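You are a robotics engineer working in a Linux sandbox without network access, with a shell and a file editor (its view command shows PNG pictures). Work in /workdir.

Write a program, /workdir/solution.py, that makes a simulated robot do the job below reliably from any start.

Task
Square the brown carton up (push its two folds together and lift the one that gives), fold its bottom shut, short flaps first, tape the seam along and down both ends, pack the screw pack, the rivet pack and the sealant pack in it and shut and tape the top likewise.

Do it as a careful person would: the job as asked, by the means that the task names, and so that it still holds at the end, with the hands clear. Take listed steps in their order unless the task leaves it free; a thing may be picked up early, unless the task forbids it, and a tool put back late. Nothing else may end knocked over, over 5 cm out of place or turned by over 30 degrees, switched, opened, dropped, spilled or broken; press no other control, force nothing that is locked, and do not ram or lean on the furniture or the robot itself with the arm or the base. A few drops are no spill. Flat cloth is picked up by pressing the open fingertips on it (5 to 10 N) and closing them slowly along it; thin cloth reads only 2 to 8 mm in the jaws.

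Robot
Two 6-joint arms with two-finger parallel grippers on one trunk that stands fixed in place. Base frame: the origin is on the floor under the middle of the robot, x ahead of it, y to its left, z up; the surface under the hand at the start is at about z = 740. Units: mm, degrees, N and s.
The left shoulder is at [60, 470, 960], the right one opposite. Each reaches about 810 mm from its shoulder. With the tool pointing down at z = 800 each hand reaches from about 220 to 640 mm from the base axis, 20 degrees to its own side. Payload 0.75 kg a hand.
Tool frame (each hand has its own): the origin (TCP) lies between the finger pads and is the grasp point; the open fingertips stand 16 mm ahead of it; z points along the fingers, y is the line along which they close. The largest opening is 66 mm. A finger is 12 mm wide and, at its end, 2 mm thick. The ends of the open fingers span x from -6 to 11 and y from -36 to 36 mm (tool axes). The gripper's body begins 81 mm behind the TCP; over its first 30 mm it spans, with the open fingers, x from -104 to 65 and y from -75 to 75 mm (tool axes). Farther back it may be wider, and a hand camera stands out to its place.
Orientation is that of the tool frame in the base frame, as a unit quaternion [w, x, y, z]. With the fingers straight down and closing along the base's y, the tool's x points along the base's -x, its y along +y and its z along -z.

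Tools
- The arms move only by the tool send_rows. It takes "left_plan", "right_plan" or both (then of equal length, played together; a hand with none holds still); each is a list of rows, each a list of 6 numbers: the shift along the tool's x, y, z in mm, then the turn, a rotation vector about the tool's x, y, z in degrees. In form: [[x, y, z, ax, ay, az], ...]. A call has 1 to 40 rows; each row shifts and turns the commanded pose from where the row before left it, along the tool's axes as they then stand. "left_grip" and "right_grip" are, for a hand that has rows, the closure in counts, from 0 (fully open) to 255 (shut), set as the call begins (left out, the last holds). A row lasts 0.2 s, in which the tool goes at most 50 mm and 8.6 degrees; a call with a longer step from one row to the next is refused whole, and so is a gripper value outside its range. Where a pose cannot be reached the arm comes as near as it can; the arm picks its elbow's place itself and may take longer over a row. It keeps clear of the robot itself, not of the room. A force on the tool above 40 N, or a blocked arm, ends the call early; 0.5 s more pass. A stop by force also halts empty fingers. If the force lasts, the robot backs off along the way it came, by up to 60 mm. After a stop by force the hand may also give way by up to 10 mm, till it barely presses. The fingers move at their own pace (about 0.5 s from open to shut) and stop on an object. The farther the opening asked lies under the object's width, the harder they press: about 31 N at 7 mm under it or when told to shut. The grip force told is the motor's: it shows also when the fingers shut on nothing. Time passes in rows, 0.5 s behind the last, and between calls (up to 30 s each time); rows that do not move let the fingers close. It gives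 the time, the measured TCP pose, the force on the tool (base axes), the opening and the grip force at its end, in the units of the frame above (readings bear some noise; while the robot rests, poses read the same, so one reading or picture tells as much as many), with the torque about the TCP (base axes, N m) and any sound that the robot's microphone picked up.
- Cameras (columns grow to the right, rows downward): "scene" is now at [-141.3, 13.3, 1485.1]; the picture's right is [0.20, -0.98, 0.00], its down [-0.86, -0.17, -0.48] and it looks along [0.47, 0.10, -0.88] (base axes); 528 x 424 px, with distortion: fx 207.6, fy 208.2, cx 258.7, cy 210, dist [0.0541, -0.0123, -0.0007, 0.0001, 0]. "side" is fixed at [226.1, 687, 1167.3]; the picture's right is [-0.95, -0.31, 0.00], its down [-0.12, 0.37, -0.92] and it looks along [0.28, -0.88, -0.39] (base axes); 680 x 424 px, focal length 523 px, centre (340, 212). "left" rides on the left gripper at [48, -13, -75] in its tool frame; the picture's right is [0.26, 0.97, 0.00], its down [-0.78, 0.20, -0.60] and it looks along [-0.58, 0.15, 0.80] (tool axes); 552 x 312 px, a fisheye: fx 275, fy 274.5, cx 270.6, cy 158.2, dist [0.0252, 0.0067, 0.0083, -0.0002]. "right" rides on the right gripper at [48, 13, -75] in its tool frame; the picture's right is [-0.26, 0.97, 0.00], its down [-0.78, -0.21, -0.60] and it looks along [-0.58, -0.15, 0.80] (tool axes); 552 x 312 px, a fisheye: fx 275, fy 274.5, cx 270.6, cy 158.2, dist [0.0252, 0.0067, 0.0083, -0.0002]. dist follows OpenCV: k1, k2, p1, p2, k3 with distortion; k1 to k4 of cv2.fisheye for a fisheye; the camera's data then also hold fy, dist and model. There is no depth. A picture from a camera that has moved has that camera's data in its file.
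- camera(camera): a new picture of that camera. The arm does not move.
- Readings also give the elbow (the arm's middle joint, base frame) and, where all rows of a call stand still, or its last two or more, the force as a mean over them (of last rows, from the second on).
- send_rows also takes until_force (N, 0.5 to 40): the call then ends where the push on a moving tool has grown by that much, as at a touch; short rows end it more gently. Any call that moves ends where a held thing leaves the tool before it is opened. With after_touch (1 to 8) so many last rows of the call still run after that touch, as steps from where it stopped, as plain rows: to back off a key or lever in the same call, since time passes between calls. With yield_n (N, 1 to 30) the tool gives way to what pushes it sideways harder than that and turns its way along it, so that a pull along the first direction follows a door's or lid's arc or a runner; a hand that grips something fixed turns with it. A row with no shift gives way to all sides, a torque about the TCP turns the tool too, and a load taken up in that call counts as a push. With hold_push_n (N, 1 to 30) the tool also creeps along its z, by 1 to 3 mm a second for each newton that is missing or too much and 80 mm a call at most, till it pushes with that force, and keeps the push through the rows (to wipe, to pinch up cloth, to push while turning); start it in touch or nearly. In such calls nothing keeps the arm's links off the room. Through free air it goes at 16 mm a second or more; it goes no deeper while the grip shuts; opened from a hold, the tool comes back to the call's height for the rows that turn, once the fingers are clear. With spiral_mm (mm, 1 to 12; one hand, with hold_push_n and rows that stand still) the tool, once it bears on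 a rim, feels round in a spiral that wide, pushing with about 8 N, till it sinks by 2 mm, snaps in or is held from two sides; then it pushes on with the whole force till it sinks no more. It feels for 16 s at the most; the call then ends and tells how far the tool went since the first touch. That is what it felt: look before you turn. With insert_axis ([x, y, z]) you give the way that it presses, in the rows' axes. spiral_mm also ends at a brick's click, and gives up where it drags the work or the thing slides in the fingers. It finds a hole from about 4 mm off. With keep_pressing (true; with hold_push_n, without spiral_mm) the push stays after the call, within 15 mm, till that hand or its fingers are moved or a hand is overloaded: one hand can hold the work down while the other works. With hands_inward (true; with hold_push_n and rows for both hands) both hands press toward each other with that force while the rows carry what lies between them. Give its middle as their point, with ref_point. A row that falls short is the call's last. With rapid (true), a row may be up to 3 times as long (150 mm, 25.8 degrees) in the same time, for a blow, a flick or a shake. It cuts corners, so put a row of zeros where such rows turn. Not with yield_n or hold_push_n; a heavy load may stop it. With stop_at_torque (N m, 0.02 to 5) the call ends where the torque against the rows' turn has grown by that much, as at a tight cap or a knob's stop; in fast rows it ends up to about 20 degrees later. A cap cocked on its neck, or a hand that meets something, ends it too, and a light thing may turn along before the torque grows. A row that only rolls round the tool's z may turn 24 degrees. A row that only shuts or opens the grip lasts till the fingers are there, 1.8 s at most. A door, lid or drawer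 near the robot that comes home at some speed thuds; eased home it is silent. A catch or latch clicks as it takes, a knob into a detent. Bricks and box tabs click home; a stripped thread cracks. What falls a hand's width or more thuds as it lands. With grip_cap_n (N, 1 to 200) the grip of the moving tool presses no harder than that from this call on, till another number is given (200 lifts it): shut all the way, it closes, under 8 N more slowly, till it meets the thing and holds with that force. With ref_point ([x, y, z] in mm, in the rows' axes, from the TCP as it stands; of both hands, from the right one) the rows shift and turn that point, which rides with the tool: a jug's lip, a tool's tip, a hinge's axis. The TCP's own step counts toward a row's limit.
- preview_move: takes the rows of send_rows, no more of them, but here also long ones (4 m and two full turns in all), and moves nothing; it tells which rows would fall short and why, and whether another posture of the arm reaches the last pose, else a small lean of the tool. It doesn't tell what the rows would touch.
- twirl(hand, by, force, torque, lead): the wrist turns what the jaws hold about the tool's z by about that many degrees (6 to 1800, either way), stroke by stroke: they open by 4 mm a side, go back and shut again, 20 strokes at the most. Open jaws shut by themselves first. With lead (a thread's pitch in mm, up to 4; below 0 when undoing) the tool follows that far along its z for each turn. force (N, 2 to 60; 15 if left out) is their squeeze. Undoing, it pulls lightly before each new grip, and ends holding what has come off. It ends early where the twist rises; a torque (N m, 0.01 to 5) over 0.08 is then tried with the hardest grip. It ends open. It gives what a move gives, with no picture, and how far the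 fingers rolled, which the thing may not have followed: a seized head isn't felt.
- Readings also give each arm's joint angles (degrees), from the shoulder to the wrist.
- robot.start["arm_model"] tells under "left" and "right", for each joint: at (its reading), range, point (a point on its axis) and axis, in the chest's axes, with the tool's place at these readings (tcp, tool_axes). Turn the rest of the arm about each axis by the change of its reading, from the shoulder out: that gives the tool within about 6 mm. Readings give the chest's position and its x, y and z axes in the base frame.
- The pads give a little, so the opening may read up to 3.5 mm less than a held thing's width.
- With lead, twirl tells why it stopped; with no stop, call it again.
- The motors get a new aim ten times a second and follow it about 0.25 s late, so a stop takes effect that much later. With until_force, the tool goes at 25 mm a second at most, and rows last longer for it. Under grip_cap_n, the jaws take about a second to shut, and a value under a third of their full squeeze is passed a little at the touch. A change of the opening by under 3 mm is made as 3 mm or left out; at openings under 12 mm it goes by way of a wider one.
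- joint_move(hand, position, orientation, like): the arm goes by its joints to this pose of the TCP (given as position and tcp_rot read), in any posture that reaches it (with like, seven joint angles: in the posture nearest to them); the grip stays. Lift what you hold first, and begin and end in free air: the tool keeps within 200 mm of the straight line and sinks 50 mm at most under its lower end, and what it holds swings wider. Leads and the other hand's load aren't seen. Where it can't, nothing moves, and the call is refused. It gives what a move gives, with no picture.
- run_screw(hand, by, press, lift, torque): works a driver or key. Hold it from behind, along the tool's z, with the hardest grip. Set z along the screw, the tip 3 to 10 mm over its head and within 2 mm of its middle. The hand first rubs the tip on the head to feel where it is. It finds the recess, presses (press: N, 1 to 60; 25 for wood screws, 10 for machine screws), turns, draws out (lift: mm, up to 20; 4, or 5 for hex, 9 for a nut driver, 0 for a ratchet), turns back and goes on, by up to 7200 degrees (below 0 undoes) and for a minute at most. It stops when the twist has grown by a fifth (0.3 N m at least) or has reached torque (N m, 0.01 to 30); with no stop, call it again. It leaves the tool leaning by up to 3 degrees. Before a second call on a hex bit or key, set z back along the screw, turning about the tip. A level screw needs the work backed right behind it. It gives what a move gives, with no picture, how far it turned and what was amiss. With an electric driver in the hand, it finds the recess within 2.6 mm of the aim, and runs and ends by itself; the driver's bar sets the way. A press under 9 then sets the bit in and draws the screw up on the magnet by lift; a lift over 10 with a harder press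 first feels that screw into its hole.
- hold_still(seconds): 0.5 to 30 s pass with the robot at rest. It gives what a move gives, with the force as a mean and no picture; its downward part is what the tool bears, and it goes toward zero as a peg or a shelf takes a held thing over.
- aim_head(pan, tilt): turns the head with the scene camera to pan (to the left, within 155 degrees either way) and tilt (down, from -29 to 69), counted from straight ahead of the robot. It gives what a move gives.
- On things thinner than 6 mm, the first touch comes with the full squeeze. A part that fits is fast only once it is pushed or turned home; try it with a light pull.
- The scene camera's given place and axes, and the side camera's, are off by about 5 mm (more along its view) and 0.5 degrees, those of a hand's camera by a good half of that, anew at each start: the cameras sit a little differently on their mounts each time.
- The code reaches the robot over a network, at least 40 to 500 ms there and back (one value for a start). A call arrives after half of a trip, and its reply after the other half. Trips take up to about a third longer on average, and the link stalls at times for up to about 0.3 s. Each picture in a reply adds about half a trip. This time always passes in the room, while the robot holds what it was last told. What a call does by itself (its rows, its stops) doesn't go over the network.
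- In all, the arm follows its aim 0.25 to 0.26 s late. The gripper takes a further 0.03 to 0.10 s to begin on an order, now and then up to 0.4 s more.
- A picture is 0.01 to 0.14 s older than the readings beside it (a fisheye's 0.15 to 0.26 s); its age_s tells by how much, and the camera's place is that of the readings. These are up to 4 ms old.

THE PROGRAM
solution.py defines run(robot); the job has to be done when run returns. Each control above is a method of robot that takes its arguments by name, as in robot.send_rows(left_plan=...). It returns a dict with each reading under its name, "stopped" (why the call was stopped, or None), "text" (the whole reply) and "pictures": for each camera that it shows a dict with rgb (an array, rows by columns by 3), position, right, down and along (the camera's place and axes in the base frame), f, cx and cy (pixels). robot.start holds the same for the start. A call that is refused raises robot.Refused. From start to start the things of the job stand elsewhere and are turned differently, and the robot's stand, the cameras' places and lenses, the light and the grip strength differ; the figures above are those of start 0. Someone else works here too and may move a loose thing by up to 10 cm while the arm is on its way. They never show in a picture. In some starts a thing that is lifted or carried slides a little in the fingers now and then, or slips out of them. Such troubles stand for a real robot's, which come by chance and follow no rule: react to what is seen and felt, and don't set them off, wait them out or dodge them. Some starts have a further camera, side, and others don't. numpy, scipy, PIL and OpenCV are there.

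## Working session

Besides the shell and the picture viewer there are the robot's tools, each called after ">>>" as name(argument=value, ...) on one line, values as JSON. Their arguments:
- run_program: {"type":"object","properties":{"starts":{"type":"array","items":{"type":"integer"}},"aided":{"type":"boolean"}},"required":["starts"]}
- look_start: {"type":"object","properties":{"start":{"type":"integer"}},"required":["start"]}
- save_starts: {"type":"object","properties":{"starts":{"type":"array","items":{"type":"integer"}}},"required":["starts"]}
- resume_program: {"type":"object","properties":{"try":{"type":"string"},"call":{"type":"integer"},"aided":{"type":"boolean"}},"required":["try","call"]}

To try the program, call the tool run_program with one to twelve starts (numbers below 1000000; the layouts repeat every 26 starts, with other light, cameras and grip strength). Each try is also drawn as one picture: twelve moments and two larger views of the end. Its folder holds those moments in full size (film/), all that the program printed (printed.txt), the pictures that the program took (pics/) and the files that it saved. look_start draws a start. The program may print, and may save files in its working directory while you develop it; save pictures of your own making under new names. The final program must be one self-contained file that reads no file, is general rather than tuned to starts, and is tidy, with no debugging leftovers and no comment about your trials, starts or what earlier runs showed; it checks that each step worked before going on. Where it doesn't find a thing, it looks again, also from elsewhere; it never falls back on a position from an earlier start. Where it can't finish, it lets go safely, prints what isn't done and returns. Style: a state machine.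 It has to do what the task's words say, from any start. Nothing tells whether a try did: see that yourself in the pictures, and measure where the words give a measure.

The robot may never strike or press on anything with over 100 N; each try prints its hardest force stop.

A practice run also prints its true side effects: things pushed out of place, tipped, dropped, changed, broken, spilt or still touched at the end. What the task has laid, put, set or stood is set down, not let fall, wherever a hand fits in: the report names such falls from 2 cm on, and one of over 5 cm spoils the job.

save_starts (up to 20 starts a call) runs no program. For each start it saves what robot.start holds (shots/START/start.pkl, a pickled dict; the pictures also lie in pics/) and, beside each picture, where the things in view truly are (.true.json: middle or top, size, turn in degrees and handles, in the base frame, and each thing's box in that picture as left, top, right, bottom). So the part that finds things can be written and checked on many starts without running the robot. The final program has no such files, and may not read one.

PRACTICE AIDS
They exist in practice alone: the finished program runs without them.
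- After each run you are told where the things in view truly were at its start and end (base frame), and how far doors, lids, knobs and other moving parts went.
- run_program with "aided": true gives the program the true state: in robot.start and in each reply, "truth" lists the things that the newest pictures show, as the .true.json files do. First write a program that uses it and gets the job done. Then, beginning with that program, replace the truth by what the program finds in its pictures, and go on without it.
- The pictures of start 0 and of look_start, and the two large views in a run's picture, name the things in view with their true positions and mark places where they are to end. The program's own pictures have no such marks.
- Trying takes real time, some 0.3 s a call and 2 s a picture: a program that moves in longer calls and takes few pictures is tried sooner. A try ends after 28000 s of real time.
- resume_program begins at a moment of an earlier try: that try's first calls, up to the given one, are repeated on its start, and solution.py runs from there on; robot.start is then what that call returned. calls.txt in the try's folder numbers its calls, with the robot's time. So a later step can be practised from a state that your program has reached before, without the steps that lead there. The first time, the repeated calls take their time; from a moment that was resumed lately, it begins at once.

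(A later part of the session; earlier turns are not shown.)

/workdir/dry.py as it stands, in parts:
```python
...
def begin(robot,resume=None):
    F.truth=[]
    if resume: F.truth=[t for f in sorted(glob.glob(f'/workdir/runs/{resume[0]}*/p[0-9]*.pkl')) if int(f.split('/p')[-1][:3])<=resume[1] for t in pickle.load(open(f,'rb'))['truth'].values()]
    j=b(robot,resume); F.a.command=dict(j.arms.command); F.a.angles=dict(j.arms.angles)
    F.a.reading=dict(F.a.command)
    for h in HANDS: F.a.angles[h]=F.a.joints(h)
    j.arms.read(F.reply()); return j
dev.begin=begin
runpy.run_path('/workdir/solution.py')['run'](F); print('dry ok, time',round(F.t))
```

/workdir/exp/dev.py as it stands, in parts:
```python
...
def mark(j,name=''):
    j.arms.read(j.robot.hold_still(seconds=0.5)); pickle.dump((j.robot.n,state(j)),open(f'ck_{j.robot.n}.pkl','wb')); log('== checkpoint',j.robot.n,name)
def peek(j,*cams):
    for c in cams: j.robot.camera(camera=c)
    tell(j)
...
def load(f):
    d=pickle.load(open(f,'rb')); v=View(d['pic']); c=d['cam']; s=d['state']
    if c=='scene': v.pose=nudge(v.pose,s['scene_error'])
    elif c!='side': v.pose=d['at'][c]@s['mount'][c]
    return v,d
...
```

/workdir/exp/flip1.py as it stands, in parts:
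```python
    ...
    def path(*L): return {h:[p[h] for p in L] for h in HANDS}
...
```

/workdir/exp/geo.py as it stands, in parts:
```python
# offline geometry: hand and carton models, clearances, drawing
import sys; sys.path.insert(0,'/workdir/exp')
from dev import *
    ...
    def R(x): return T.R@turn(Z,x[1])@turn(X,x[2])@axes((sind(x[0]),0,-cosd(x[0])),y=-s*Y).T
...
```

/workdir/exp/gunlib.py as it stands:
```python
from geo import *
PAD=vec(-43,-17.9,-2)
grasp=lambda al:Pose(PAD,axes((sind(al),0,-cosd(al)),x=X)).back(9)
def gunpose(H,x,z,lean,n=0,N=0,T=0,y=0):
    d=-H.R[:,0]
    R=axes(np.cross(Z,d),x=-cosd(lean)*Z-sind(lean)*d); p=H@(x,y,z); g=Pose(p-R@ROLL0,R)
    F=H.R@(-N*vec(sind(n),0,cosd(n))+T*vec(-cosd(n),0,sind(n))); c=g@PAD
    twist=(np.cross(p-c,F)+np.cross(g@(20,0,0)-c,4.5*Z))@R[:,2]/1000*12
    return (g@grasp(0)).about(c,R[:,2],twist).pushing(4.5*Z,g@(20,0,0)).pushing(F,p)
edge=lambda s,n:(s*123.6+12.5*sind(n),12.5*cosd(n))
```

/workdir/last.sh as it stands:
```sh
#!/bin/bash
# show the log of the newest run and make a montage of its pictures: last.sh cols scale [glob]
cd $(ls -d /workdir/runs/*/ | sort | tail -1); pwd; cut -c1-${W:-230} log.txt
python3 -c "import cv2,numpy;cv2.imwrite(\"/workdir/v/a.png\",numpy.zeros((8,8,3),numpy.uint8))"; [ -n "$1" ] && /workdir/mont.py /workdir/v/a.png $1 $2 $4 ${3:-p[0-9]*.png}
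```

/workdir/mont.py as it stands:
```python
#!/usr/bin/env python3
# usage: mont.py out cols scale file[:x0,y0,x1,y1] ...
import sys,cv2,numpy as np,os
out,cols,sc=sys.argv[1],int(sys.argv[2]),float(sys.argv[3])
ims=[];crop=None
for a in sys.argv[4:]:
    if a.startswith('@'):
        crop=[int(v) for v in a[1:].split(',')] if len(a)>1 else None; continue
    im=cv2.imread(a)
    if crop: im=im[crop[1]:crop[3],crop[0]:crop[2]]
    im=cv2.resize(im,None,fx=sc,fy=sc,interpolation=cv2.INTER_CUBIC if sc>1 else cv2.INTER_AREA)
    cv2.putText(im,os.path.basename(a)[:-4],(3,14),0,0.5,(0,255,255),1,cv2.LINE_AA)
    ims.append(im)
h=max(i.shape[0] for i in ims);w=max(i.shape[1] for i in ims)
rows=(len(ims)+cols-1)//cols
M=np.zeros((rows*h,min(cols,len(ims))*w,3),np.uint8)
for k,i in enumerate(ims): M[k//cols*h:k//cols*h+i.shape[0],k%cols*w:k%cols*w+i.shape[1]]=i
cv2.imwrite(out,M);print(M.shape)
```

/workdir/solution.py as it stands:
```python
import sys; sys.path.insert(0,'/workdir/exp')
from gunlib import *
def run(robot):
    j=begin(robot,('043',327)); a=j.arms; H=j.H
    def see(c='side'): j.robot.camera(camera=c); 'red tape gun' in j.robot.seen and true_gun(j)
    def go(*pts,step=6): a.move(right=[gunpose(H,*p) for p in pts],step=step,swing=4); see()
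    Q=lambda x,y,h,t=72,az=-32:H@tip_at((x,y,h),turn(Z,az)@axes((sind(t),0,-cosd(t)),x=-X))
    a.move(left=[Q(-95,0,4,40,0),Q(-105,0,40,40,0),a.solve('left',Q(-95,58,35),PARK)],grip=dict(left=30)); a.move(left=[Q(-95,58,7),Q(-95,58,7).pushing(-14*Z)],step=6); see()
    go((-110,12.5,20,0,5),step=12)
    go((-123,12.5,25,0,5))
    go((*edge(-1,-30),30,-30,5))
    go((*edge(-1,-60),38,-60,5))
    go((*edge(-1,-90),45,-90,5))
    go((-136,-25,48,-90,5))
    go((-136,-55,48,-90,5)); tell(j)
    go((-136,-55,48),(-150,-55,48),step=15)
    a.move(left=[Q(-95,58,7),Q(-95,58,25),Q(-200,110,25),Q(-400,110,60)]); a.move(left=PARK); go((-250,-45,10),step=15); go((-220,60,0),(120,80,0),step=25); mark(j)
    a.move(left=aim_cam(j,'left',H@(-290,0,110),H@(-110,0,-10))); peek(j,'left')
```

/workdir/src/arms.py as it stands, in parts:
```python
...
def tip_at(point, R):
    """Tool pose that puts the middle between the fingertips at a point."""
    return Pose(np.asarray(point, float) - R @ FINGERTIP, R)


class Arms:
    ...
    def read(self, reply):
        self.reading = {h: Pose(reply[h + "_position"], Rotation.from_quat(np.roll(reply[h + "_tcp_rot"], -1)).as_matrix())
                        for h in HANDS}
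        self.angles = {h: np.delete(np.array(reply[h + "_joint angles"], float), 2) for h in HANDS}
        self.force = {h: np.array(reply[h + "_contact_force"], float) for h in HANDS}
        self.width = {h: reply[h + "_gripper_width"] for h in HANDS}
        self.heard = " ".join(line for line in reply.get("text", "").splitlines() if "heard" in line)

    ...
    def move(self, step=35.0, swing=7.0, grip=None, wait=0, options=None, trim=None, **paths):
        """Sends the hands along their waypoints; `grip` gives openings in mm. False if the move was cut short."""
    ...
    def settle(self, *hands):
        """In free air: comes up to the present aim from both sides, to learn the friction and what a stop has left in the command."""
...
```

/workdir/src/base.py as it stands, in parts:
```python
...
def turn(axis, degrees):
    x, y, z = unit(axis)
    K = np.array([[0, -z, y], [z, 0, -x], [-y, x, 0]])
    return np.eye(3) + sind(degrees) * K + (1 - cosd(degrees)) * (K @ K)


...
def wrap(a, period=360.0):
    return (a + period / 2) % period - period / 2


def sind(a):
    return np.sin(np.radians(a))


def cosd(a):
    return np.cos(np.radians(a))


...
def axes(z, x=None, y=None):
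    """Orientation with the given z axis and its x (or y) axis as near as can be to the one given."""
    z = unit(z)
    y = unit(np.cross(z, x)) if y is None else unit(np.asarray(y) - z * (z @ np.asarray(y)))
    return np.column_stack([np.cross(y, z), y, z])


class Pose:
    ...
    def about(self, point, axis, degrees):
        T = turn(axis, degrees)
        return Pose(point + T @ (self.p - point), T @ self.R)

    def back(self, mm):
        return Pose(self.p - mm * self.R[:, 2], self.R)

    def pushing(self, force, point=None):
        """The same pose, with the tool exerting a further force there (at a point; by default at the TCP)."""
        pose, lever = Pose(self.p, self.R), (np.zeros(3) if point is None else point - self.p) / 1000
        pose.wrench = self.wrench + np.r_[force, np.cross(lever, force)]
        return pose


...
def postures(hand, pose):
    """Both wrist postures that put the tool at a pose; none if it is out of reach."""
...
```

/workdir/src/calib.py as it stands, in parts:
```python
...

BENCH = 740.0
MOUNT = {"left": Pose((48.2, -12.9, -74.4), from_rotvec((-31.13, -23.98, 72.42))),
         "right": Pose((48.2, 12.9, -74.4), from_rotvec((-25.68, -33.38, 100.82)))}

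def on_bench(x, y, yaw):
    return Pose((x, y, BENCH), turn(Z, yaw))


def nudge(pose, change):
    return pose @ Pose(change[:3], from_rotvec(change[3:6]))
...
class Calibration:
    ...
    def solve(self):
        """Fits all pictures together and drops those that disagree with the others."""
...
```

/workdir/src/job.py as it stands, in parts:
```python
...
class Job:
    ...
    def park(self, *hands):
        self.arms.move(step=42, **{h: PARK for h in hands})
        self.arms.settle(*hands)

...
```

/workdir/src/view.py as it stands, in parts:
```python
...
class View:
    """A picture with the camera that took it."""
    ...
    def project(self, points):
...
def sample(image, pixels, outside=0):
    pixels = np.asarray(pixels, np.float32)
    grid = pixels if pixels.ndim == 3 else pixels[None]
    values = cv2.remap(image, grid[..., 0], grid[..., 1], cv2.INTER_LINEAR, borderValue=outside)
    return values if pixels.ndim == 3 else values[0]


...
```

```bash
cd /workdir && ./last.sh 4 0.55 | sed 's/Kbf=90//;s/fbf=90 lbf=90 lw=92//;s/rbf=90 rw=92//'
```

```text
/workdir/runs/047_start75
#328 t512 L[449 -86 969] e[3 1 -3] a1 F[-9 7 1] w30
#329 t514 L[449 -88 942] e[3 0 -2] a1 F[-6 4 17] w30
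      gun al,z,x [1. 1. 0.] tcp [-47. -18.   6.] roller [ 9.  5. 12.] lean 3 axis [-0. -2.]
#331 t518 R[368 -70 1127] e[1 0 1] a2 F[-1 -6 5] w22 heard: rip, rip, rip
      gun al,z,x [ 1.  0. -1.] tcp [-46. -17.   6.] roller [-104.    8.   12.] lean 22 axis [ 1. -2.]
#333 t520 R[363 -41 1123] e[2 0 1] a2 F[0 -6 4] w22
      gun al,z,x [ 0. -1.  0.] tcp [-46. -17.   6.] roller [-116.    7.   12.] lean 27 axis [-1. -2.]
#335 t522 R[360 -21 1109] e[5 -1 -6] a3 F[0 -5 -1] w22
      gun al,z,x [ 1. -0. -0.] tcp [-46. -17.   6.] roller [-105.    7.   11.] lean 37 axis [-0. -1.]
#337 t524 R[360 3 1088] e[11 -5 -13] a3 F[-2 -7 -3] w22
      gun al,z,x [ 1.  0. -0.] tcp [-47. -18.   5.] roller [-92.   6.  12.] lean 50 axis [-1. -0.]
#339 t526 R[358 21 1074] e[14 -8 -9] a4 F[-2 -7 -3] w22
      gun al,z,x [ 1.  0. -1.] tcp [-46. -17.   6.] roller [-86.   9.  23.] lean 60 axis [-1. -0.]
#341 t528 R[355 30 1051] e[13 -7 0] a5 F[-2 -5 1] w22 heard: rip
      gun al,z,x [0. 0. 0.] tcp [-46. -17.   6.] roller [-88.  10.  11.] lean 64 axis [-2. -2.]
#343 t530 R[353 31 1023] e[11 -5 1] a5 F[0 2 5] w24 heard: rip
      gun al,z,x [ 1. -9. -0.] tcp [-45. -17.   6.] roller [-74.  10.  10.] lean 74 axis [-0. -2.]
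   truth@344:  [carton 325 -227 876 y-77 t90]  [gun 372 -14 1027 y-77 t92] 
#345 t532 R[343 50 1027] e[3 0 5] a4 F[-1 -7 4] w27 heard: rip
      gun al,z,x [  1. -18.  -1.] tcp [-45. -16.   6.] roller [-96.   8.  10.] lean 73 axis [ 1. -2.]
#347 t535 L[426 222 999] e[-1 0 3] a1 F[6 -2 -2] w30
#348 t540 L[368 473 1177] e[-6 3 2] a2 F[0 0 -3] w30
#349 t543 R[335 39 1103] e[-7 4 32] a5 F[0 7 12] w32 heard: rip
      gun al,z,x [  1. -26.  -2.] tcp [-48. -16.   6.] roller [-163.   10.    7.] lean 39 axis [ 3. -4.]
#351 t548 R[429 -356 1197] e[-4 1 4] a1 F[4 4 -3] w22 heard: snap
      gun al,z,x [ 2.  1. -1.] tcp [-53. -17.   5.] roller [118.   2.  74.] lean 0 axis [ 0. -2.]
== checkpoint 353 
#354 t554 L[362 -1 994] e[-1 -2 -1] a0 F[-6 5 -1] w30
   truth@355:  [carton 325 -223 876 y-78 t90]  [gun 442 -371 1143 y8 t92] 
(699, 1496, 3)
```

View /workdir/v/a.png

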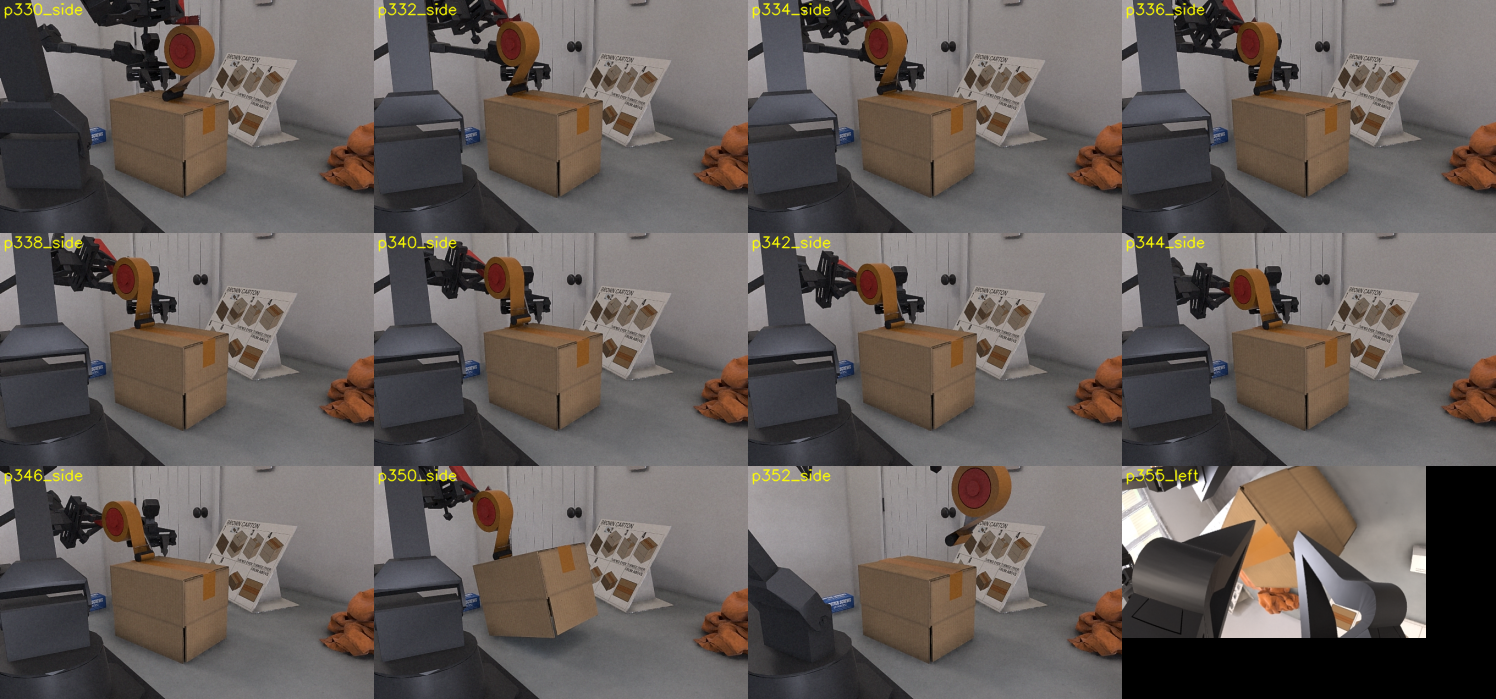

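```bash
cd /workdir
python3 - <<'E'
s=open('/workdir/solution.py').read()
i=s.index("    go((-110"); k=s.index("    go((-136,-55,48,-90,5))")
s=s[:i]+"""    go((-110,12.5,20,0,5),step=12)
    go((-138,10,25,0,3),step=3)
    go((-140,-12,40))
    go((-136,-12,42,-90,2))
    go((-136,-12,42,-90,5)); mark(j)
    go((-136,-35,46,-90,5))
"""+s[k:]
s=s.replace("H@(-290,0,110),H@(-110,0,-10)))","H@(-290,0,110),H@(-110,0,-10)),grip=dict(left=66))").replace("go((-250,-45,10),step=15); go((-220,60,0),(120,80,0),step=25)","go((-200,-45,25),step=15); go((-235,-45,15),step=15); go((-270,-45,10),step=15); go((-220,60,0),(120,80,0),step=25)")
open('/workdir/solution.py','w').write(s)
E
./dry.py
```

```text
dry ok, time 45
```

>>> resume_program(try="043_start75", call=327, aided=true)

```text
start 75: the program ran to its end; ended at 559 s after 33 calls; force stops 0; side effects: parcel gun is still touched; picture: runs/048_start75/film.png
truly, at the start (base frame, mm): brown carton middle [426.0, -145.0, 742.0], turned -90.0 degrees; screw pack middle [327.0, 110.0, 760.0], turned -103.0 degrees; brown carton inside top [382.0, -145.0, 828.0], turned -90.0 degrees; rivet pack middle [467.0, 156.0, 758.0], turned -95.0 degrees; sealant pack middle [556.0, 111.0, 757.0], turned -10.0 degrees; brown carton left wall middle [426.0, -110.0, 749.0], turned to 2.0 degrees (shut 90.0, open 0.0); brown carton left bottom flap middle [336.0, -110.0, 749.0], turned to 0.0 degrees (shut 90.0, open 0.0); brown carton front bottom flap middle [333.0, -145.0, 742.0], turned to 0.0 degrees (shut 90.0, open 0.0); brown carton back wall middle [427.0, -315.0, 752.0], turned to 178.0 degrees (shut 90.0, open 0.0); brown carton back bottom flap middle [334.0, -315.0, 752.0], turned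 to 0.0 degrees (shut 90.0, open 0.0); brown carton left top flap middle [516.0, -109.0, 749.0], turned to 0.0 degrees (shut 90.0, open 0.0); brown carton front top flap middle [520.0, -144.0, 742.0], turned to 0.0 degrees (shut 90.0, open 0.0); brown carton right bottom flap middle [338.0, -350.0, 745.0], turned to -0.0 degrees (shut 90.0, open 0.0); brown carton right wall middle [428.0, -350.0, 745.0], turned to 2.0 degrees (shut 90.0, open 0.0); brown carton back top flap middle [521.0, -314.0, 752.0], turned to 0.0 degrees (shut 90.0, open 0.0); brown carton right top flap middle [517.0, -349.0, 745.0], turned to -0.0 degrees (shut 90.0, open 0.0)
truly, at the end (base frame, mm): brown carton middle [325.0, -227.0, 876.0], turned -77.0 degrees; screw pack middle [319.0, 133.0, 760.0], turned -83.0 degrees; brown carton inside top [409.0, -208.0, 921.0], turned -77.0 degrees; rivet pack middle [467.0, 156.0, 758.0], turned -95.0 degrees; sealant pack middle [556.0, 111.0, 757.0], turned -10.0 degrees; red tape gun middle [441.0, -370.0, 1143.0], turned 2.0 degrees; brown carton left wall middle [382.0, -87.0, 876.0], turned to 91.7 degrees (shut 90.0, open 0.0); brown carton left bottom flap middle [393.0, -128.0, 923.0], turned to 89.9 degrees (shut 90.0, open 0.0); brown carton back bottom flap middle [451.0, -193.0, 927.0], turned to 90.0 degrees (shut 90.0, open 0.0); brown carton left top flap middle [382.0, -87.0, 787.0], turned to 0.8 degrees (shut 90.0, open 0.0); brown carton front bottom flap middle [367.0, -218.0, 927.0], turned to 90.2 degrees (shut 90.0, open 0.0); brown carton back wall middle [493.0, -183.0, 876.0], turned to 88.3 degrees (shut 90.0, open 0.0); brown carton right bottom flap middle [425.0, -282.0, 923.0], turned to 89.9 degrees (shut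 90.0, open 0.0); brown carton back top flap middle [493.0, -183.0, 783.0], turned to -0.4 degrees (shut 90.0, open 0.0); brown carton front top flap middle [325.0, -227.0, 783.0], turned to 0.9 degrees (shut 90.0, open 0.0); brown carton right wall middle [436.0, -324.0, 876.0], turned to 91.7 degrees (shut 90.0, open 0.0)
truly, parts that move: brown carton left wall turns from 90 (shut) to 0 (open) degrees: 2 at the start, 2 to 91.7 on the way, 91.7 at the end; brown carton left bottom flap turns from 90 (shut) to 0 (open) degrees: 0 at the start, 0 to 90 on the way, 89.9 at the end; brown carton front bottom flap turns from 90 (shut) to 0 (open) degrees: 0 at the start, 0 to 90.3 on the way, 90.2 at the end; brown carton back wall turns from 90 (shut) to 0 (open) degrees: 178 at the start, 88.3 to 178 on the way, 88.3 at the end; brown carton back bottom flap turns from 90 (shut) to 0 (open) degrees: 0 at the start, 0 to 90 on the way, 90 at the end; brown carton left top flap turns from 90 (shut) to 0 (open) degrees: 0 at the start, 0 to 0.8 on the way, 0.8 at the end; brown carton front top flap turns from 90 (shut) to 0 (open) degrees: 0 at the start, 0 to 1.3 on the way, 0.9 at the end; brown carton right bottom flap turns from 90 (shut) to 0 (open) degrees: -0 at the start, -0 to 90 on the way, 89.9 at the end
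```

```bash
cd /workdir && ./last.sh 1 2 "p*left.png" | sed 's/Kbf=90//;s/fbf=90 lbf=90 lw=92//;s/rbf=90 rw=92//'
```

```text
/workdir/runs/048_start75
#328 t512 L[449 -86 969] e[3 1 -3] a1 F[-9 7 1] w30
#329 t514 L[449 -88 942] e[3 0 -2] a1 F[-6 4 17] w30
      gun al,z,x [1. 1. 0.] tcp [-47. -18.   6.] roller [ 9.  5. 12.] lean 3 axis [-0. -2.]
#331 t518 R[369 -70 1127] e[2 0 1] a2 F[-1 -6 5] w22 heard: rip, rip, rip
      gun al,z,x [ 1.  0. -0.] tcp [-46. -17.   6.] roller [-104.    7.   12.] lean 22 axis [-0. -2.]
#333 t522 R[355 -23 1109] e[-1 4 -11] a1 F[-1 -7 -4] w22
      gun al,z,x [ 1.  0. -1.] tcp [-46. -18.   6.] roller [-136.   -1.   -3.] lean 26 axis [ 1. -0.]
#335 t525 R[343 24 1073] e[-3 5 -6] a1 F[-1 -5 -5] w22
      gun al,z,x [ 1.  2. -0.] tcp [-46. -18.   6.] roller [-139.    1.  -18.] lean 42 axis [ 1. -1.]
#337 t527 R[344 26 1070] e[-2 5 -6] a1 F[-2 -5 -4] w24
      gun al,z,x [0. 8. 0.] tcp [-48. -18.   6.] roller [-137.    0.  -21.] lean 42 axis [-0. -1.]
#339 t528 R[344 25 1070] e[-2 5 -5] a2 F[-2 1 -4] w26 heard: rip
      gun al,z,x [ 1. 15. -0.] tcp [-49. -18.   6.] roller [-138.    2.  -22.] lean 42 axis [ 1. -1.]
== checkpoint 341 
#342 t531 R[346 32 1039] e[3 1 -6] a2 F[-2 -2 -4] w26 heard: rip
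      gun al,z,x [ 1. 16. -0.] tcp [-49. -18.   6.] roller [-137.    5.  -49.] lean 44 axis [ 0. -1.]
#344 t533 R[347 37 1015] e[5 1 -6] a2 F[-2 -1 -1] w26
      gun al,z,x [ 0. 17.  0.] tcp [-49. -18.   5.] roller [-138.    5.  -70.] lean 45 axis [-0. -1.]
   truth@345:  [carton 325 -227 876 y-77 t90]  [gun 366 -8 994 y-76 t91] 
#346 t535 R[341 52 1015] e[2 2 -6] a2 F[-1 -8 -4] w26
      gun al,z,x [-0. 17.  0.] tcp [-49. -18.   6.] roller [-182.    4.  -87.] lean 35 axis [-0. -1.]
#348 t538 L[427 222 999] e[-1 0 3] a1 F[6 -2 -2] w30
#349 t544 L[368 473 1178] e[-6 3 3] a1 F[1 0 -2] w30
#350 t545 R[341 37 1054] e[-2 3 -11] a2 F[2 8 -7] w25 heard: snap
      gun al,z,x [ 0. 13.  1.] tcp [-51. -18.   6.] roller [-228.    0.  -68.] lean 17 axis [-0. -1.]
#352 t547 R[341 39 1059] e[-1 2 -11] a2 F[0 1 -7] w24
      gun al,z,x [ 0. 10.  1.] tcp [-51. -18.   6.] roller [-256.    1.  -64.] lean 9 axis [-1. -1.]
#354 t548 R[338 56 1064] e[0 2 -7] a2 F[-1 -8 -3] w24
      gun al,z,x [0. 8. 0.] tcp [-52. -18.   6.] roller [-287.    3.  -60.] lean 5 axis [-0. -1.]
#356 t554 R[428 -355 1196] e[-5 2 3] a1 F[5 4 -1] w22
      gun al,z,x [0. 1. 0.] tcp [-53. -17.   6.] roller [115.  -3.  73.] lean -0 axis [-1. -1.]
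== checkpoint 358 
#359 t559 L[362 -1 994] e[0 -2 0] a1 F[-6 5 -1] w66
   truth@360:  [carton 325 -227 876 y-77 t90]  [gun 441 -370 1143 y2 t91] 
(624, 1104, 3)
```

View /workdir/v/a.png

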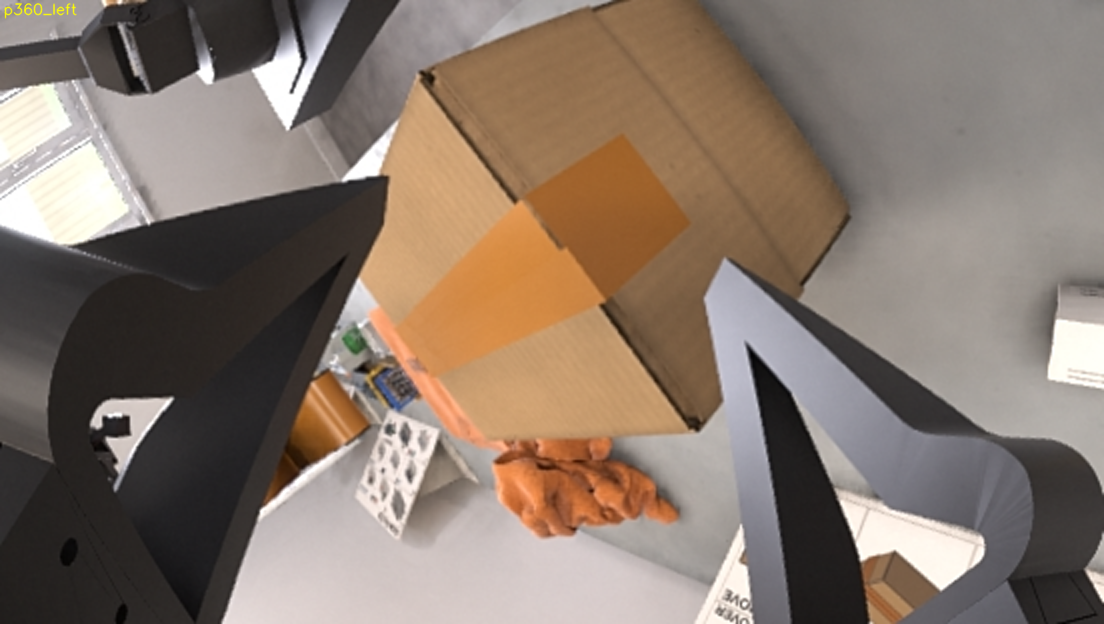

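```bash
cd /workdir && cp solution.py exp/tape2.py
cat summ.py; python3 - <<'E'
import json,glob
t=json.load(open(sorted(glob.glob('/workdir/shots/3/pics/*scene.true.json'))[0]))
t=t['things'] if isinstance(t,dict) else t
for x in t:
    if 'flap' not in x['name'] and 'wall' not in x['name']: print(x)
E
```

```text
import json,glob,pickle,numpy as np
for s in range(26):
    T={}
    for f in sorted(glob.glob(f'shots/{s}/pics/*.true.json')):
        for t in json.load(open(f))['things']: T[t['name']]=t
    d=pickle.load(open(f'shots/{s}/start.pkl','rb'))
    o=f"{s} {len(d['pictures'])} "
    for n,t in T.items():
        if 'flap' in n or 'wall' in n or 'inside' in n: continue
        c=t.get('centre',t.get('top'))
        o+=f"| {n} {int(c[0])},{int(c[1])},{int(c[2])} y{t.get('yaw')} "
        if 'gun' in n: o+=str(t.get('handles'))+str(t.get('size'))
        if 'size' not in t: print(t)
    print(o)
{'name': 'brown carton', 'centre': [489.0, -132.0, 742.0], 'size': [240.0, 101.0, 4.0], 'yaw': -120.0, 'tilt': 0, 'foot_top_z': [740.0, 743.0]}
{'name': 'screw pack', 'centre': [387.0, 134.0, 760.0], 'size': [52.0, 100.0, 40.0], 'yaw': -93.0, 'tilt': 0, 'foot_top_z': [740.0, 780.0], 'box': [197, 260, 216, 292]}
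{'name': 'brown carton inside', 'top': [450.0, -110.0, 828.0], 'size': [228.0, 158.0], 'yaw': -120.0}
{'name': 'rivet pack', 'centre': [421.0, 228.0, 758.0], 'size': [48.0, 70.0, 36.0], 'yaw': -92.0, 'tilt': 0, 'foot_top_z': [740.0, 776.0], 'box': [172, 259, 190, 282]}
{'name': 'sealant pack', 'centre': [520.0, 119.0, 757.0], 'size': [40.0, 135.0, 34.0], 'yaw': 143.0, 'tilt': 0, 'foot_top_z': [740.0, 774.0], 'box': [196, 235, 230, 259]}
```

```bash
cd /workdir && cat > /tmp/t.py <<'E'
import sys; sys.path.insert(0,'/workdir/exp')
from geo import *
tiles=[]
for s in range(26):
    d=pickle.load(open(f'shots/{s}/start.pkl','rb')); v=View(d['pictures']['scene'])
    T={}
    for f in sorted(glob.glob(f'shots/{s}/pics/*.true.json')):
        for t in json.load(open(f))['things']: T[t['name']]=t
    k=3.6; x,y=np.meshgrid(np.arange(800,180,-k),np.arange(380,-820,-k),indexing='ij')
    im=np.ascontiguousarray(sample(v.rgb[:,:,::-1].copy(),v.project(np.stack([x,y,0*x+742],-1))))
    px=lambda P:np.stack([(380-P[:,1])/k,(800-P[:,0])/k],1).round().astype(np.int32)
    def box(B,x0,x1,y0,y1,c): cv2.polylines(im,[px(B@np.array([(x0,y0,0),(x1,y0,0),(x1,y1,0),(x0,y1,0)]))],True,c,1,cv2.LINE_AA)
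    for n,t in T.items():
        if 'pack' in n or 'gun' in n: a,b=t['size'][:2]; box(on_bench(*t['centre'][:2],t['yaw']),-a/2,a/2,-b/2,b/2,(0,0,255))
        if n=='brown carton': box(on_bench(*t['centre'][:2],t['yaw']),-120,290,-136,136,(0,255,255))
    box(on_bench(420,-135,-74),-124,124,-88,88,(0,255,0))
    cv2.putText(im,str(s),(2,14),0,.55,(255,0,255),2); tiles.append(im)
tiles+=[0*im]*4
cv2.imwrite('v/a.png',np.vstack([np.hstack(tiles[i:i+5]) for i in range(0,30,5)]))
E
python3 /tmp/t.py
```

```text
(no output)
```

View /workdir/v/a.png

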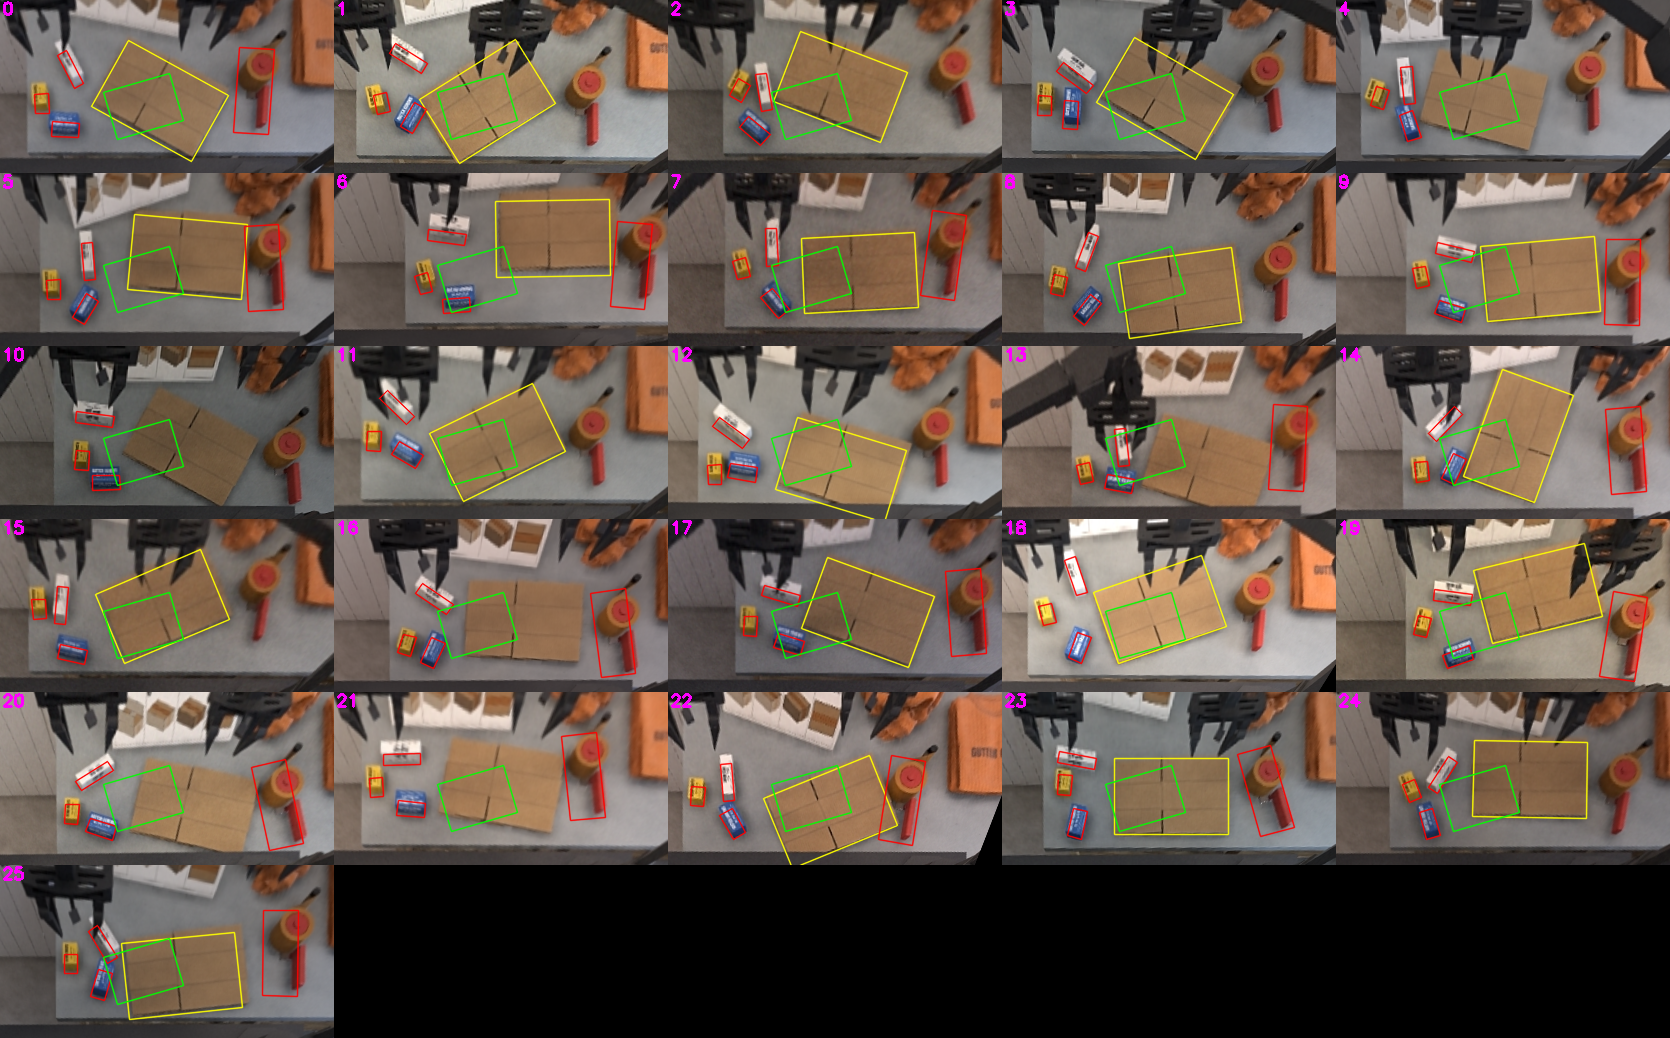

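```bash
cd /workdir
cat > src/flaps.py <<'E'
# ---------------------------------------------------------------- tool poses for the flaps
# `top` is the middle of the carton's upper opening: x along the seam to the right, y away from the robot, z up.
# The left hand works the left short flap and the near long one, the right hand the other two.

OWN_SIDE = {"left": -1, "right": 1}


def slanted(hand, tilt):
    """A tool that points down and leans out over its own end of the carton."""
    s = OWN_SIDE[hand]
    return axes((-s * sind(tilt), 0, -cosd(tilt)), x=s * X)


def touching(frame, point, R, force=(0, 0, 0)):
    """Tool pose with the fingertips exerting a force at a point, all given in a frame."""
    return (frame @ tip_at(point, R)).pushing(frame.R @ force, frame @ point)


def on_short_flap(top, hand, angle, y=0.0, tilt=None, gap=4.0, force=0.0):
    s = OWN_SIDE[hand]
    along, inward = vec(-s * sind(angle), 0, cosd(angle)), vec(-s * cosd(angle), 0, -sind(angle))
    point = vec(s * END, y, 0) + np.interp(angle, (30, 80), (70, 55)) * along - gap * inward
    return touching(top, point, slanted(hand, tilt or 48 - angle / 6), force * inward)


def on_long_flap(top, hand, angle, spread=0.0, gap=6.0, force=0.0):
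    """With the fingers spread, only the outer one bears on the flap."""
    s = OWN_SIDE[hand]
    along, inward = vec(0, -s * sind(angle), cosd(angle)), vec(0, -s * cosd(angle), -sind(angle))
    point = vec(s * 80, s * (SIDE - spread / 2), BOARD) + np.interp(angle, (20, 80), (66, 54)) * along - gap * inward
    return touching(top, point, slanted(hand, 35), force * inward)


def forking(top, hand, short, long=0.0, gap=7.0, force=0.0):
    """The jaws lie on both faces of the long flap, and the inner finger bears on the short flap."""
    s = OWN_SIDE[hand]
    pose = on_short_flap(top, hand, short, s * SIDE, 58, gap)
    return pose.about(top @ (0, s * SIDE, BOARD), top.R[:, 0], s * long).pushing(-force * Z)
E
cat > src/shapes.py <<'E'
# ---------------------------------------------------------------- shapes of things

BENCH = 740.0
BOARD, FLAP = 3.6, 86.0
END, SIDE, RIM = 121.8, 86.8, 46.8      # from the carton's middle to its end walls, long walls and short flaps' creases


def on_bench(x, y, yaw):
    return Pose((x, y, BENCH), turn(Z, yaw))
E
python3 - <<'E'
s=open('/workdir/src/calib.py').read()
s=s.replace("BENCH = 740.0\n","").replace('''def on_bench(x, y, yaw):
    return Pose((x, y, BENCH), turn(Z, yaw))


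''','')
open('/workdir/src/calib.py','w').write(s)
s=open('/workdir/exp/dev.py').read()
s+='''
def true_top(j,cam='scene'):
    "frame of the upper opening from the truth (standing carton, either end up)"
    peek(j,cam); S=j.robot.seen; c={k:vec(*S[n]['centre']) for k,n in dict(f='brown carton',K='back wall',l='left wall',r='right wall').items() if n in S}
    m=(c['f']+c['K'])/2 if 'K' in c and 'f' in c else (c['l']+c['r'])/2
    yaw=wrap(S['brown carton']['yaw']+80,180)-80
    return on_bench(*(m+getattr(j,'off',-3*X))[:2],yaw)+(183.2 if m[2]>830 else 99)*Z
'''
open('/workdir/exp/dev.py','w').write(s)
E
echo "base arms view shapes calib flaps job" > src/ORDER
cat > solution.py <<'E'
import sys; sys.path.insert(0,'/workdir/exp')
from geo import *
def run(robot):
    j=begin(robot,('026',88)); a=j.arms; fake=robot.__class__.__name__=='Fake'
    W=on_bench(420,-135,-74); top=W+183.2*Z
    def here(c='scene'):
        nonlocal top
        if not fake: top=true_top(j,c); assert abs(j.robot.seen['brown carton']['tilt']-90)<12
    T=a.aim('right'); U=W@Pose((0,SIDE,218),axes(-Z,x=X)); a.move(right=[T+25*Z,U+25*Z,U],step=15); peek(j,'scene')
    hold=U.pushing(-4*Z)
    a.move(left=a.solve('left',on_short_flap(top,'left',0,22,gap=70)+40*Z,PARK),grip=dict(left=56)); a.settle('left')
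    a.move(left=[on_short_flap(top,'left',0,22,gap=g) for g in(55,4)],right=hold,step=10)
    A=(15,30,45,60,80,104)
    a.move(left=[on_short_flap(top,'left',f,np.interp(f,(25,60),(22,0)),force=3.5) for f in A],right=[hold.pushing(-3*cosd(f)*top.R[:,0]) for f in A],step=6); peek(j,'scene')
    def fork(h):
        a.move(**{h:[on_short_flap(top,h,75),on_short_flap(top,h,50),on_short_flap(top,h,-10,tilt=55),forking(top,h,-10)+-10*Z]},step=15)
        a.move(grip={h:40},**{h:[forking(top,h,50),forking(top,h,75,force=2),forking(top,h,96,force=4)]},step=8); peek(j,'scene')
        a.move(grip={h:0},wait=3); here()
    fork('left'); mark(j)
    a.move(right=U); a.move(grip=dict(right=30),wait=2)
    a.move(right=[U+70*Z,a.solve('right',on_short_flap(top,'right',0,gap=50)+70*Z,PARK)]); a.move(right=on_short_flap(top,'right',0,gap=25),grip=dict(right=56)); here()
    hold=a.aim('left').pushing(-6*Z)
    a.move(right=[on_short_flap(top,'right',f,force=3.5*(f>0)) for f in (0,*A)],left=[hold.pushing(3*cosd(f)*(f>0)*top.R[:,0]) for f in (0,*A)],step=6); peek(j,'scene')
    fork('right'); mark(j)
    G={h:a.aim(h) for h in HANDS}
    def bent(h,f): s=OWN_SIDE[h]; return G[h].about(top@(0,s*SIDE,BOARD),top.R[:,0],s*f)
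    a.move(**{h:[bent(h,f).pushing(-4*Z) for f in (15,30,45,52)] for h in HANDS},swing=3); peek(j,'scene','side'); mark(j)
    def out(h):
        s=OWN_SIDE[h]; a.move(**{h:bent(h,35)},swing=4); T=bent(h,35)+4*Z
        a.move(grip={h:16},**{h:T},wait=1); a.move(**{h:[T.back(45),T.back(85)]},step=15); here()
    def push(h,w):
        s=OWN_SIDE[h]; P=on_long_flap(top,h,8,w)
        a.move(**{h:[P+s*60*top.R[:,0],P]},grip={h:w},step=20)
        a.move(**{h:[on_long_flap(top,h,f,w,force=F) for f,F in((25,0),(45,3),(65,6),(80,9),(90,15))]},step=7); here()
    out('right'); a.move(left=bent('left',48).pushing(-8*Z)); push('right',0); mark(j)
    out('left'); push('left',66)
    a.move(right=[on_long_flap(top,'right',90),on_long_flap(top,'right',90)+100*Z]); j.park('right'); here('side'); mark(j)
E
./dry.py -v | cut -c1-130
```

```text
Traceback (most recent call last):
  File "/workdir/./dry.py", line 41, in <module>
    runpy.run_path('/workdir/solution.py')['run'](F); print('dry ok, time',round(F.t))
    ~~~~~~~~~~~~~~~~~~~~~~~~~~~~~~~~~~~~~~~~~~~~~^^^
  File "/workdir/solution.py", line 9, in run
    T=a.aim('right'); U=W@Pose((0,SIDE,218),axes(-Z,x=X)); a.move(right=[T+25*Z,U+25*Z,U],step=15); peek(j,'scene')
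                                                           ~~~~~~^^^^^^^^^^^^^^^^^^^^^^^^^^^^^^^^^
  File "/workdir/exp/dev.py", line 28, in _logged
    P=a.robot; P.ex=[]; ok=_move(a,*p,**k); o=f"#{P.n} t{P.clock:.0f}"
                           ~~~~~^^^^^^^^^^
  File "/workdir/src/arms.py", line 101, in move
    lines, ends = self.plan({h: p if isinstance(p, list) else [p] for h, p in paths.items()}, step, swing, trim or {})
                  ~~~~~~~~~^^^^^^^^^^^^^^^^^^^^^^^^^^^^^^^^^^^^^^^^^^^^^^^^^^^^^^^^^^^^^^^^^^^^^^^^^^^^^^^^^^^^^^^^^^^
  File "/workdir/src/arms.py", line 89, in plan
    for h, rows in self.leg(now, goals, step, swing).items():
                   ~~~~~~~~^^^^^^^^^^^^^^^^^^^^^^^^^
  File "/workdir/src/arms.py", line 71, in leg
    raise Trouble(f"the {h} hand cannot get to {goal.p.round()}")
dev.Trouble: the right hand cannot get to [ 503. -111.  983.]
```

```bash
cd /workdir && cat > /tmp/t.py <<'E'
import sys; sys.path.insert(0,'/workdir/exp')
from geo import *
n,(s,b)=pickle.load(open(glob.glob('runs/026*/ck_88.pkl')[0],'rb'))
for c in ((420,-135,-74),(410,-150,-76),(400,-155,-76),(413,-152,-81)):
    U=on_bench(*c)@Pose((0,SIDE,240),axes(-Z,x=X)); print(c,[q.round() for q in postures('right',U)],np.linalg.norm(U.back(200).p-SHOULDER['right']))
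print(b['command']['right'].p,b['command']['right'].R)
E
python3 /tmp/t.py; cut -c1-150 runs/026*/log.txt | tail -32
```

```text
(420, -135, -74) [] 611.4443695171741
(410, -150, -76) [array([ 38.,  46.,  34.,   0., 100., -66.]), array([  38.,   46.,   34., -180., -100.,  114.])] 594.3304244886697
(400, -155, -76) [array([ 38.,  41.,  42.,   0.,  97., -66.]), array([  38.,   41.,   42., -180.,  -97.,  114.])] 584.1739739895014
(413, -152, -81) [array([ 37.,  45.,  36.,   0.,  99., -62.]), array([  37.,   45.,   36., -180.,  -99.,  118.])] 592.3086231163577
[ 494.2 -250.5  958.4] [[-0. -1.  0.]
 [-1.  0.  0.]
 [-0. -0. -1.]]
#71 t121 L[376 471 1165] e[2 1 -9] a2 F[0 -1 -3] w44.8
#72 t122 R[421 -380 1010] e[-3 2 -7] a1 F[0 0 -4] w44.8
#73 t126 R[259 -245 999] e[0 -1 2] a1 F[0 4 -2] w36.1
#74 t130 R[351 -248 945] e[-3 -1 -1] a1 F[-1 0 -5] w36.1
   truth@75: [carton 415 -166 763 y-91 t10] lw=60 rw=60
#76 t132 R[351 -248 946] e[-2 -1 -0] a0 F[0 1 -1] w2.7
   truth@77: [carton 406 -170 774 y-92 t14] lw=62 rw=62
#78 t134 R[378 -250 1001] e[-3 -1 -6] a1 F[0 1 -5] w2.7
   truth@79: [carton 394 -190 815 y-91 t25] lw=69 rw=69
#80 t136 R[410 -251 1033] e[-5 -1 -2] a0 F[-4 -3 -2] w2.7
   truth@81: [carton 365 -187 853 y-92 t45] lw=69 rw=69
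#82 t138 R[453 -252 1022] e[-5 -1 -0] a0 F[-6 -2 -3] w2.7
   truth@83: [carton 338 -185 879 y-92 t69] lw=69 rw=69
#84 t140 R[489 -254 976] e[-3 -2 0] a0 F[-7 -3 -2] w2.7
   truth@85: [carton 335 -186 879 y-92 t87] lw=69 rw=69
#86 t142 R[493 -252 967] e[2 0 9] a1 F[4 1 10] w2.7
   truth@87: [carton 337 -183 877 y-92 t90] lw=68 rw=68
== checkpoint 88 
#89 t145 R[493 -253 967] e[2 0 9] a1 F[-2 -1 -1] w29.6
#90 t146 R[489 -254 1074] e[-3 -2 4] a0 F[-8 -4 -4] w29.6
   truth@91: [carton 337 -183 876 y-92 t90] lw=68 rw=68
== checkpoint 92 
```

```bash
cd /workdir && sed -i 's/W=on_bench(420,-135,-74)/W=on_bench(405,-145,-75)/' solution.py && ./dry.py -v 2>&1| cut -c1-130
```

```text
t3 r [ 489 -119 960] [ 39 44 41 1 94 -66] |J5|>83
t7 l [ 380 58 1041] [ 44 7 98 41 37 -54] |J5|>37
t9 l [ 387 59 1049] [ 43 7 97 40 37 -54] |J5|>37
t10 l [ 376 60 1056] [ 44 5 98 41 37 -53] |J5|>34
t13 l [ 400 -4 1011] [ 48 19 87 39 33 -50] |J5|>31 r [ 488 -120 953] [ 39 45 41 1 94 -66] |J5|>94
t19 !! arms gap 5 fing+/d405
t19 l [391 -71 924] [ 55 41 60 15 51 -25] |J5|>34 r [ 490 -122 953] [ 39 45 41 1 94 -66] |J5|>94
t22 !! arms gap 7 rail/d405
t22 l [295 -10 995] [ 60 9 111 78 10 -83] |J5|>10
t26 l [316 -80 925] [ 62 27 96 90 8 -94] |J5|>8
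t28 l [316 -80 925] [ 62 27 96 90 8 -94] |J5|>8
t28 r [ 489 -119 960] [ 39 44 41 1 94 -66] |J5|>94
t30 r [ 489 -119 960] [ 39 44 41 1 94 -66] |J5|>94
Traceback (most recent call last):
  File "/workdir/./dry.py", line 41, in <module>
    runpy.run_path('/workdir/solution.py')['run'](F); print('dry ok, time',round(F.t))
    ~~~~~~~~~~~~~~~~~~~~~~~~~~~~~~~~~~~~~~~~~~~~~^^^
  File "/workdir/solution.py", line 21, in run
    a.move(right=[U+70*Z,a.solve('right',on_short_flap(top,'right',0,gap=50)+70*Z,PARK)]); a.move(right=on_short_flap(top,'right',
    ~~~~~~^^^^^^^^^^^^^^^^^^^^^^^^^^^^^^^^^^^^^^^^^^^^^^^^^^^^^^^^^^^^^^^^^^^^^^^^^^^^^^^
  File "/workdir/exp/dev.py", line 28, in _logged
    P=a.robot; P.ex=[]; ok=_move(a,*p,**k); o=f"#{P.n} t{P.clock:.0f}"
                           ~~~~~^^^^^^^^^^
  File "/workdir/src/arms.py", line 101, in move
    lines, ends = self.plan({h: p if isinstance(p, list) else [p] for h, p in paths.items()}, step, swing, trim or {})
                  ~~~~~~~~~^^^^^^^^^^^^^^^^^^^^^^^^^^^^^^^^^^^^^^^^^^^^^^^^^^^^^^^^^^^^^^^^^^^^^^^^^^^^^^^^^^^^^^^^^^^
  File "/workdir/src/arms.py", line 89, in plan
    for h, rows in self.leg(now, goals, step, swing).items():
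                   ~~~~~~~~^^^^^^^^^^^^^^^^^^^^^^^^^
  File "/workdir/src/arms.py", line 71, in leg
    raise Trouble(f"the {h} hand cannot get to {goal.p.round()}")
dev.Trouble: the right hand cannot get to [ 489. -123. 1028.]
```

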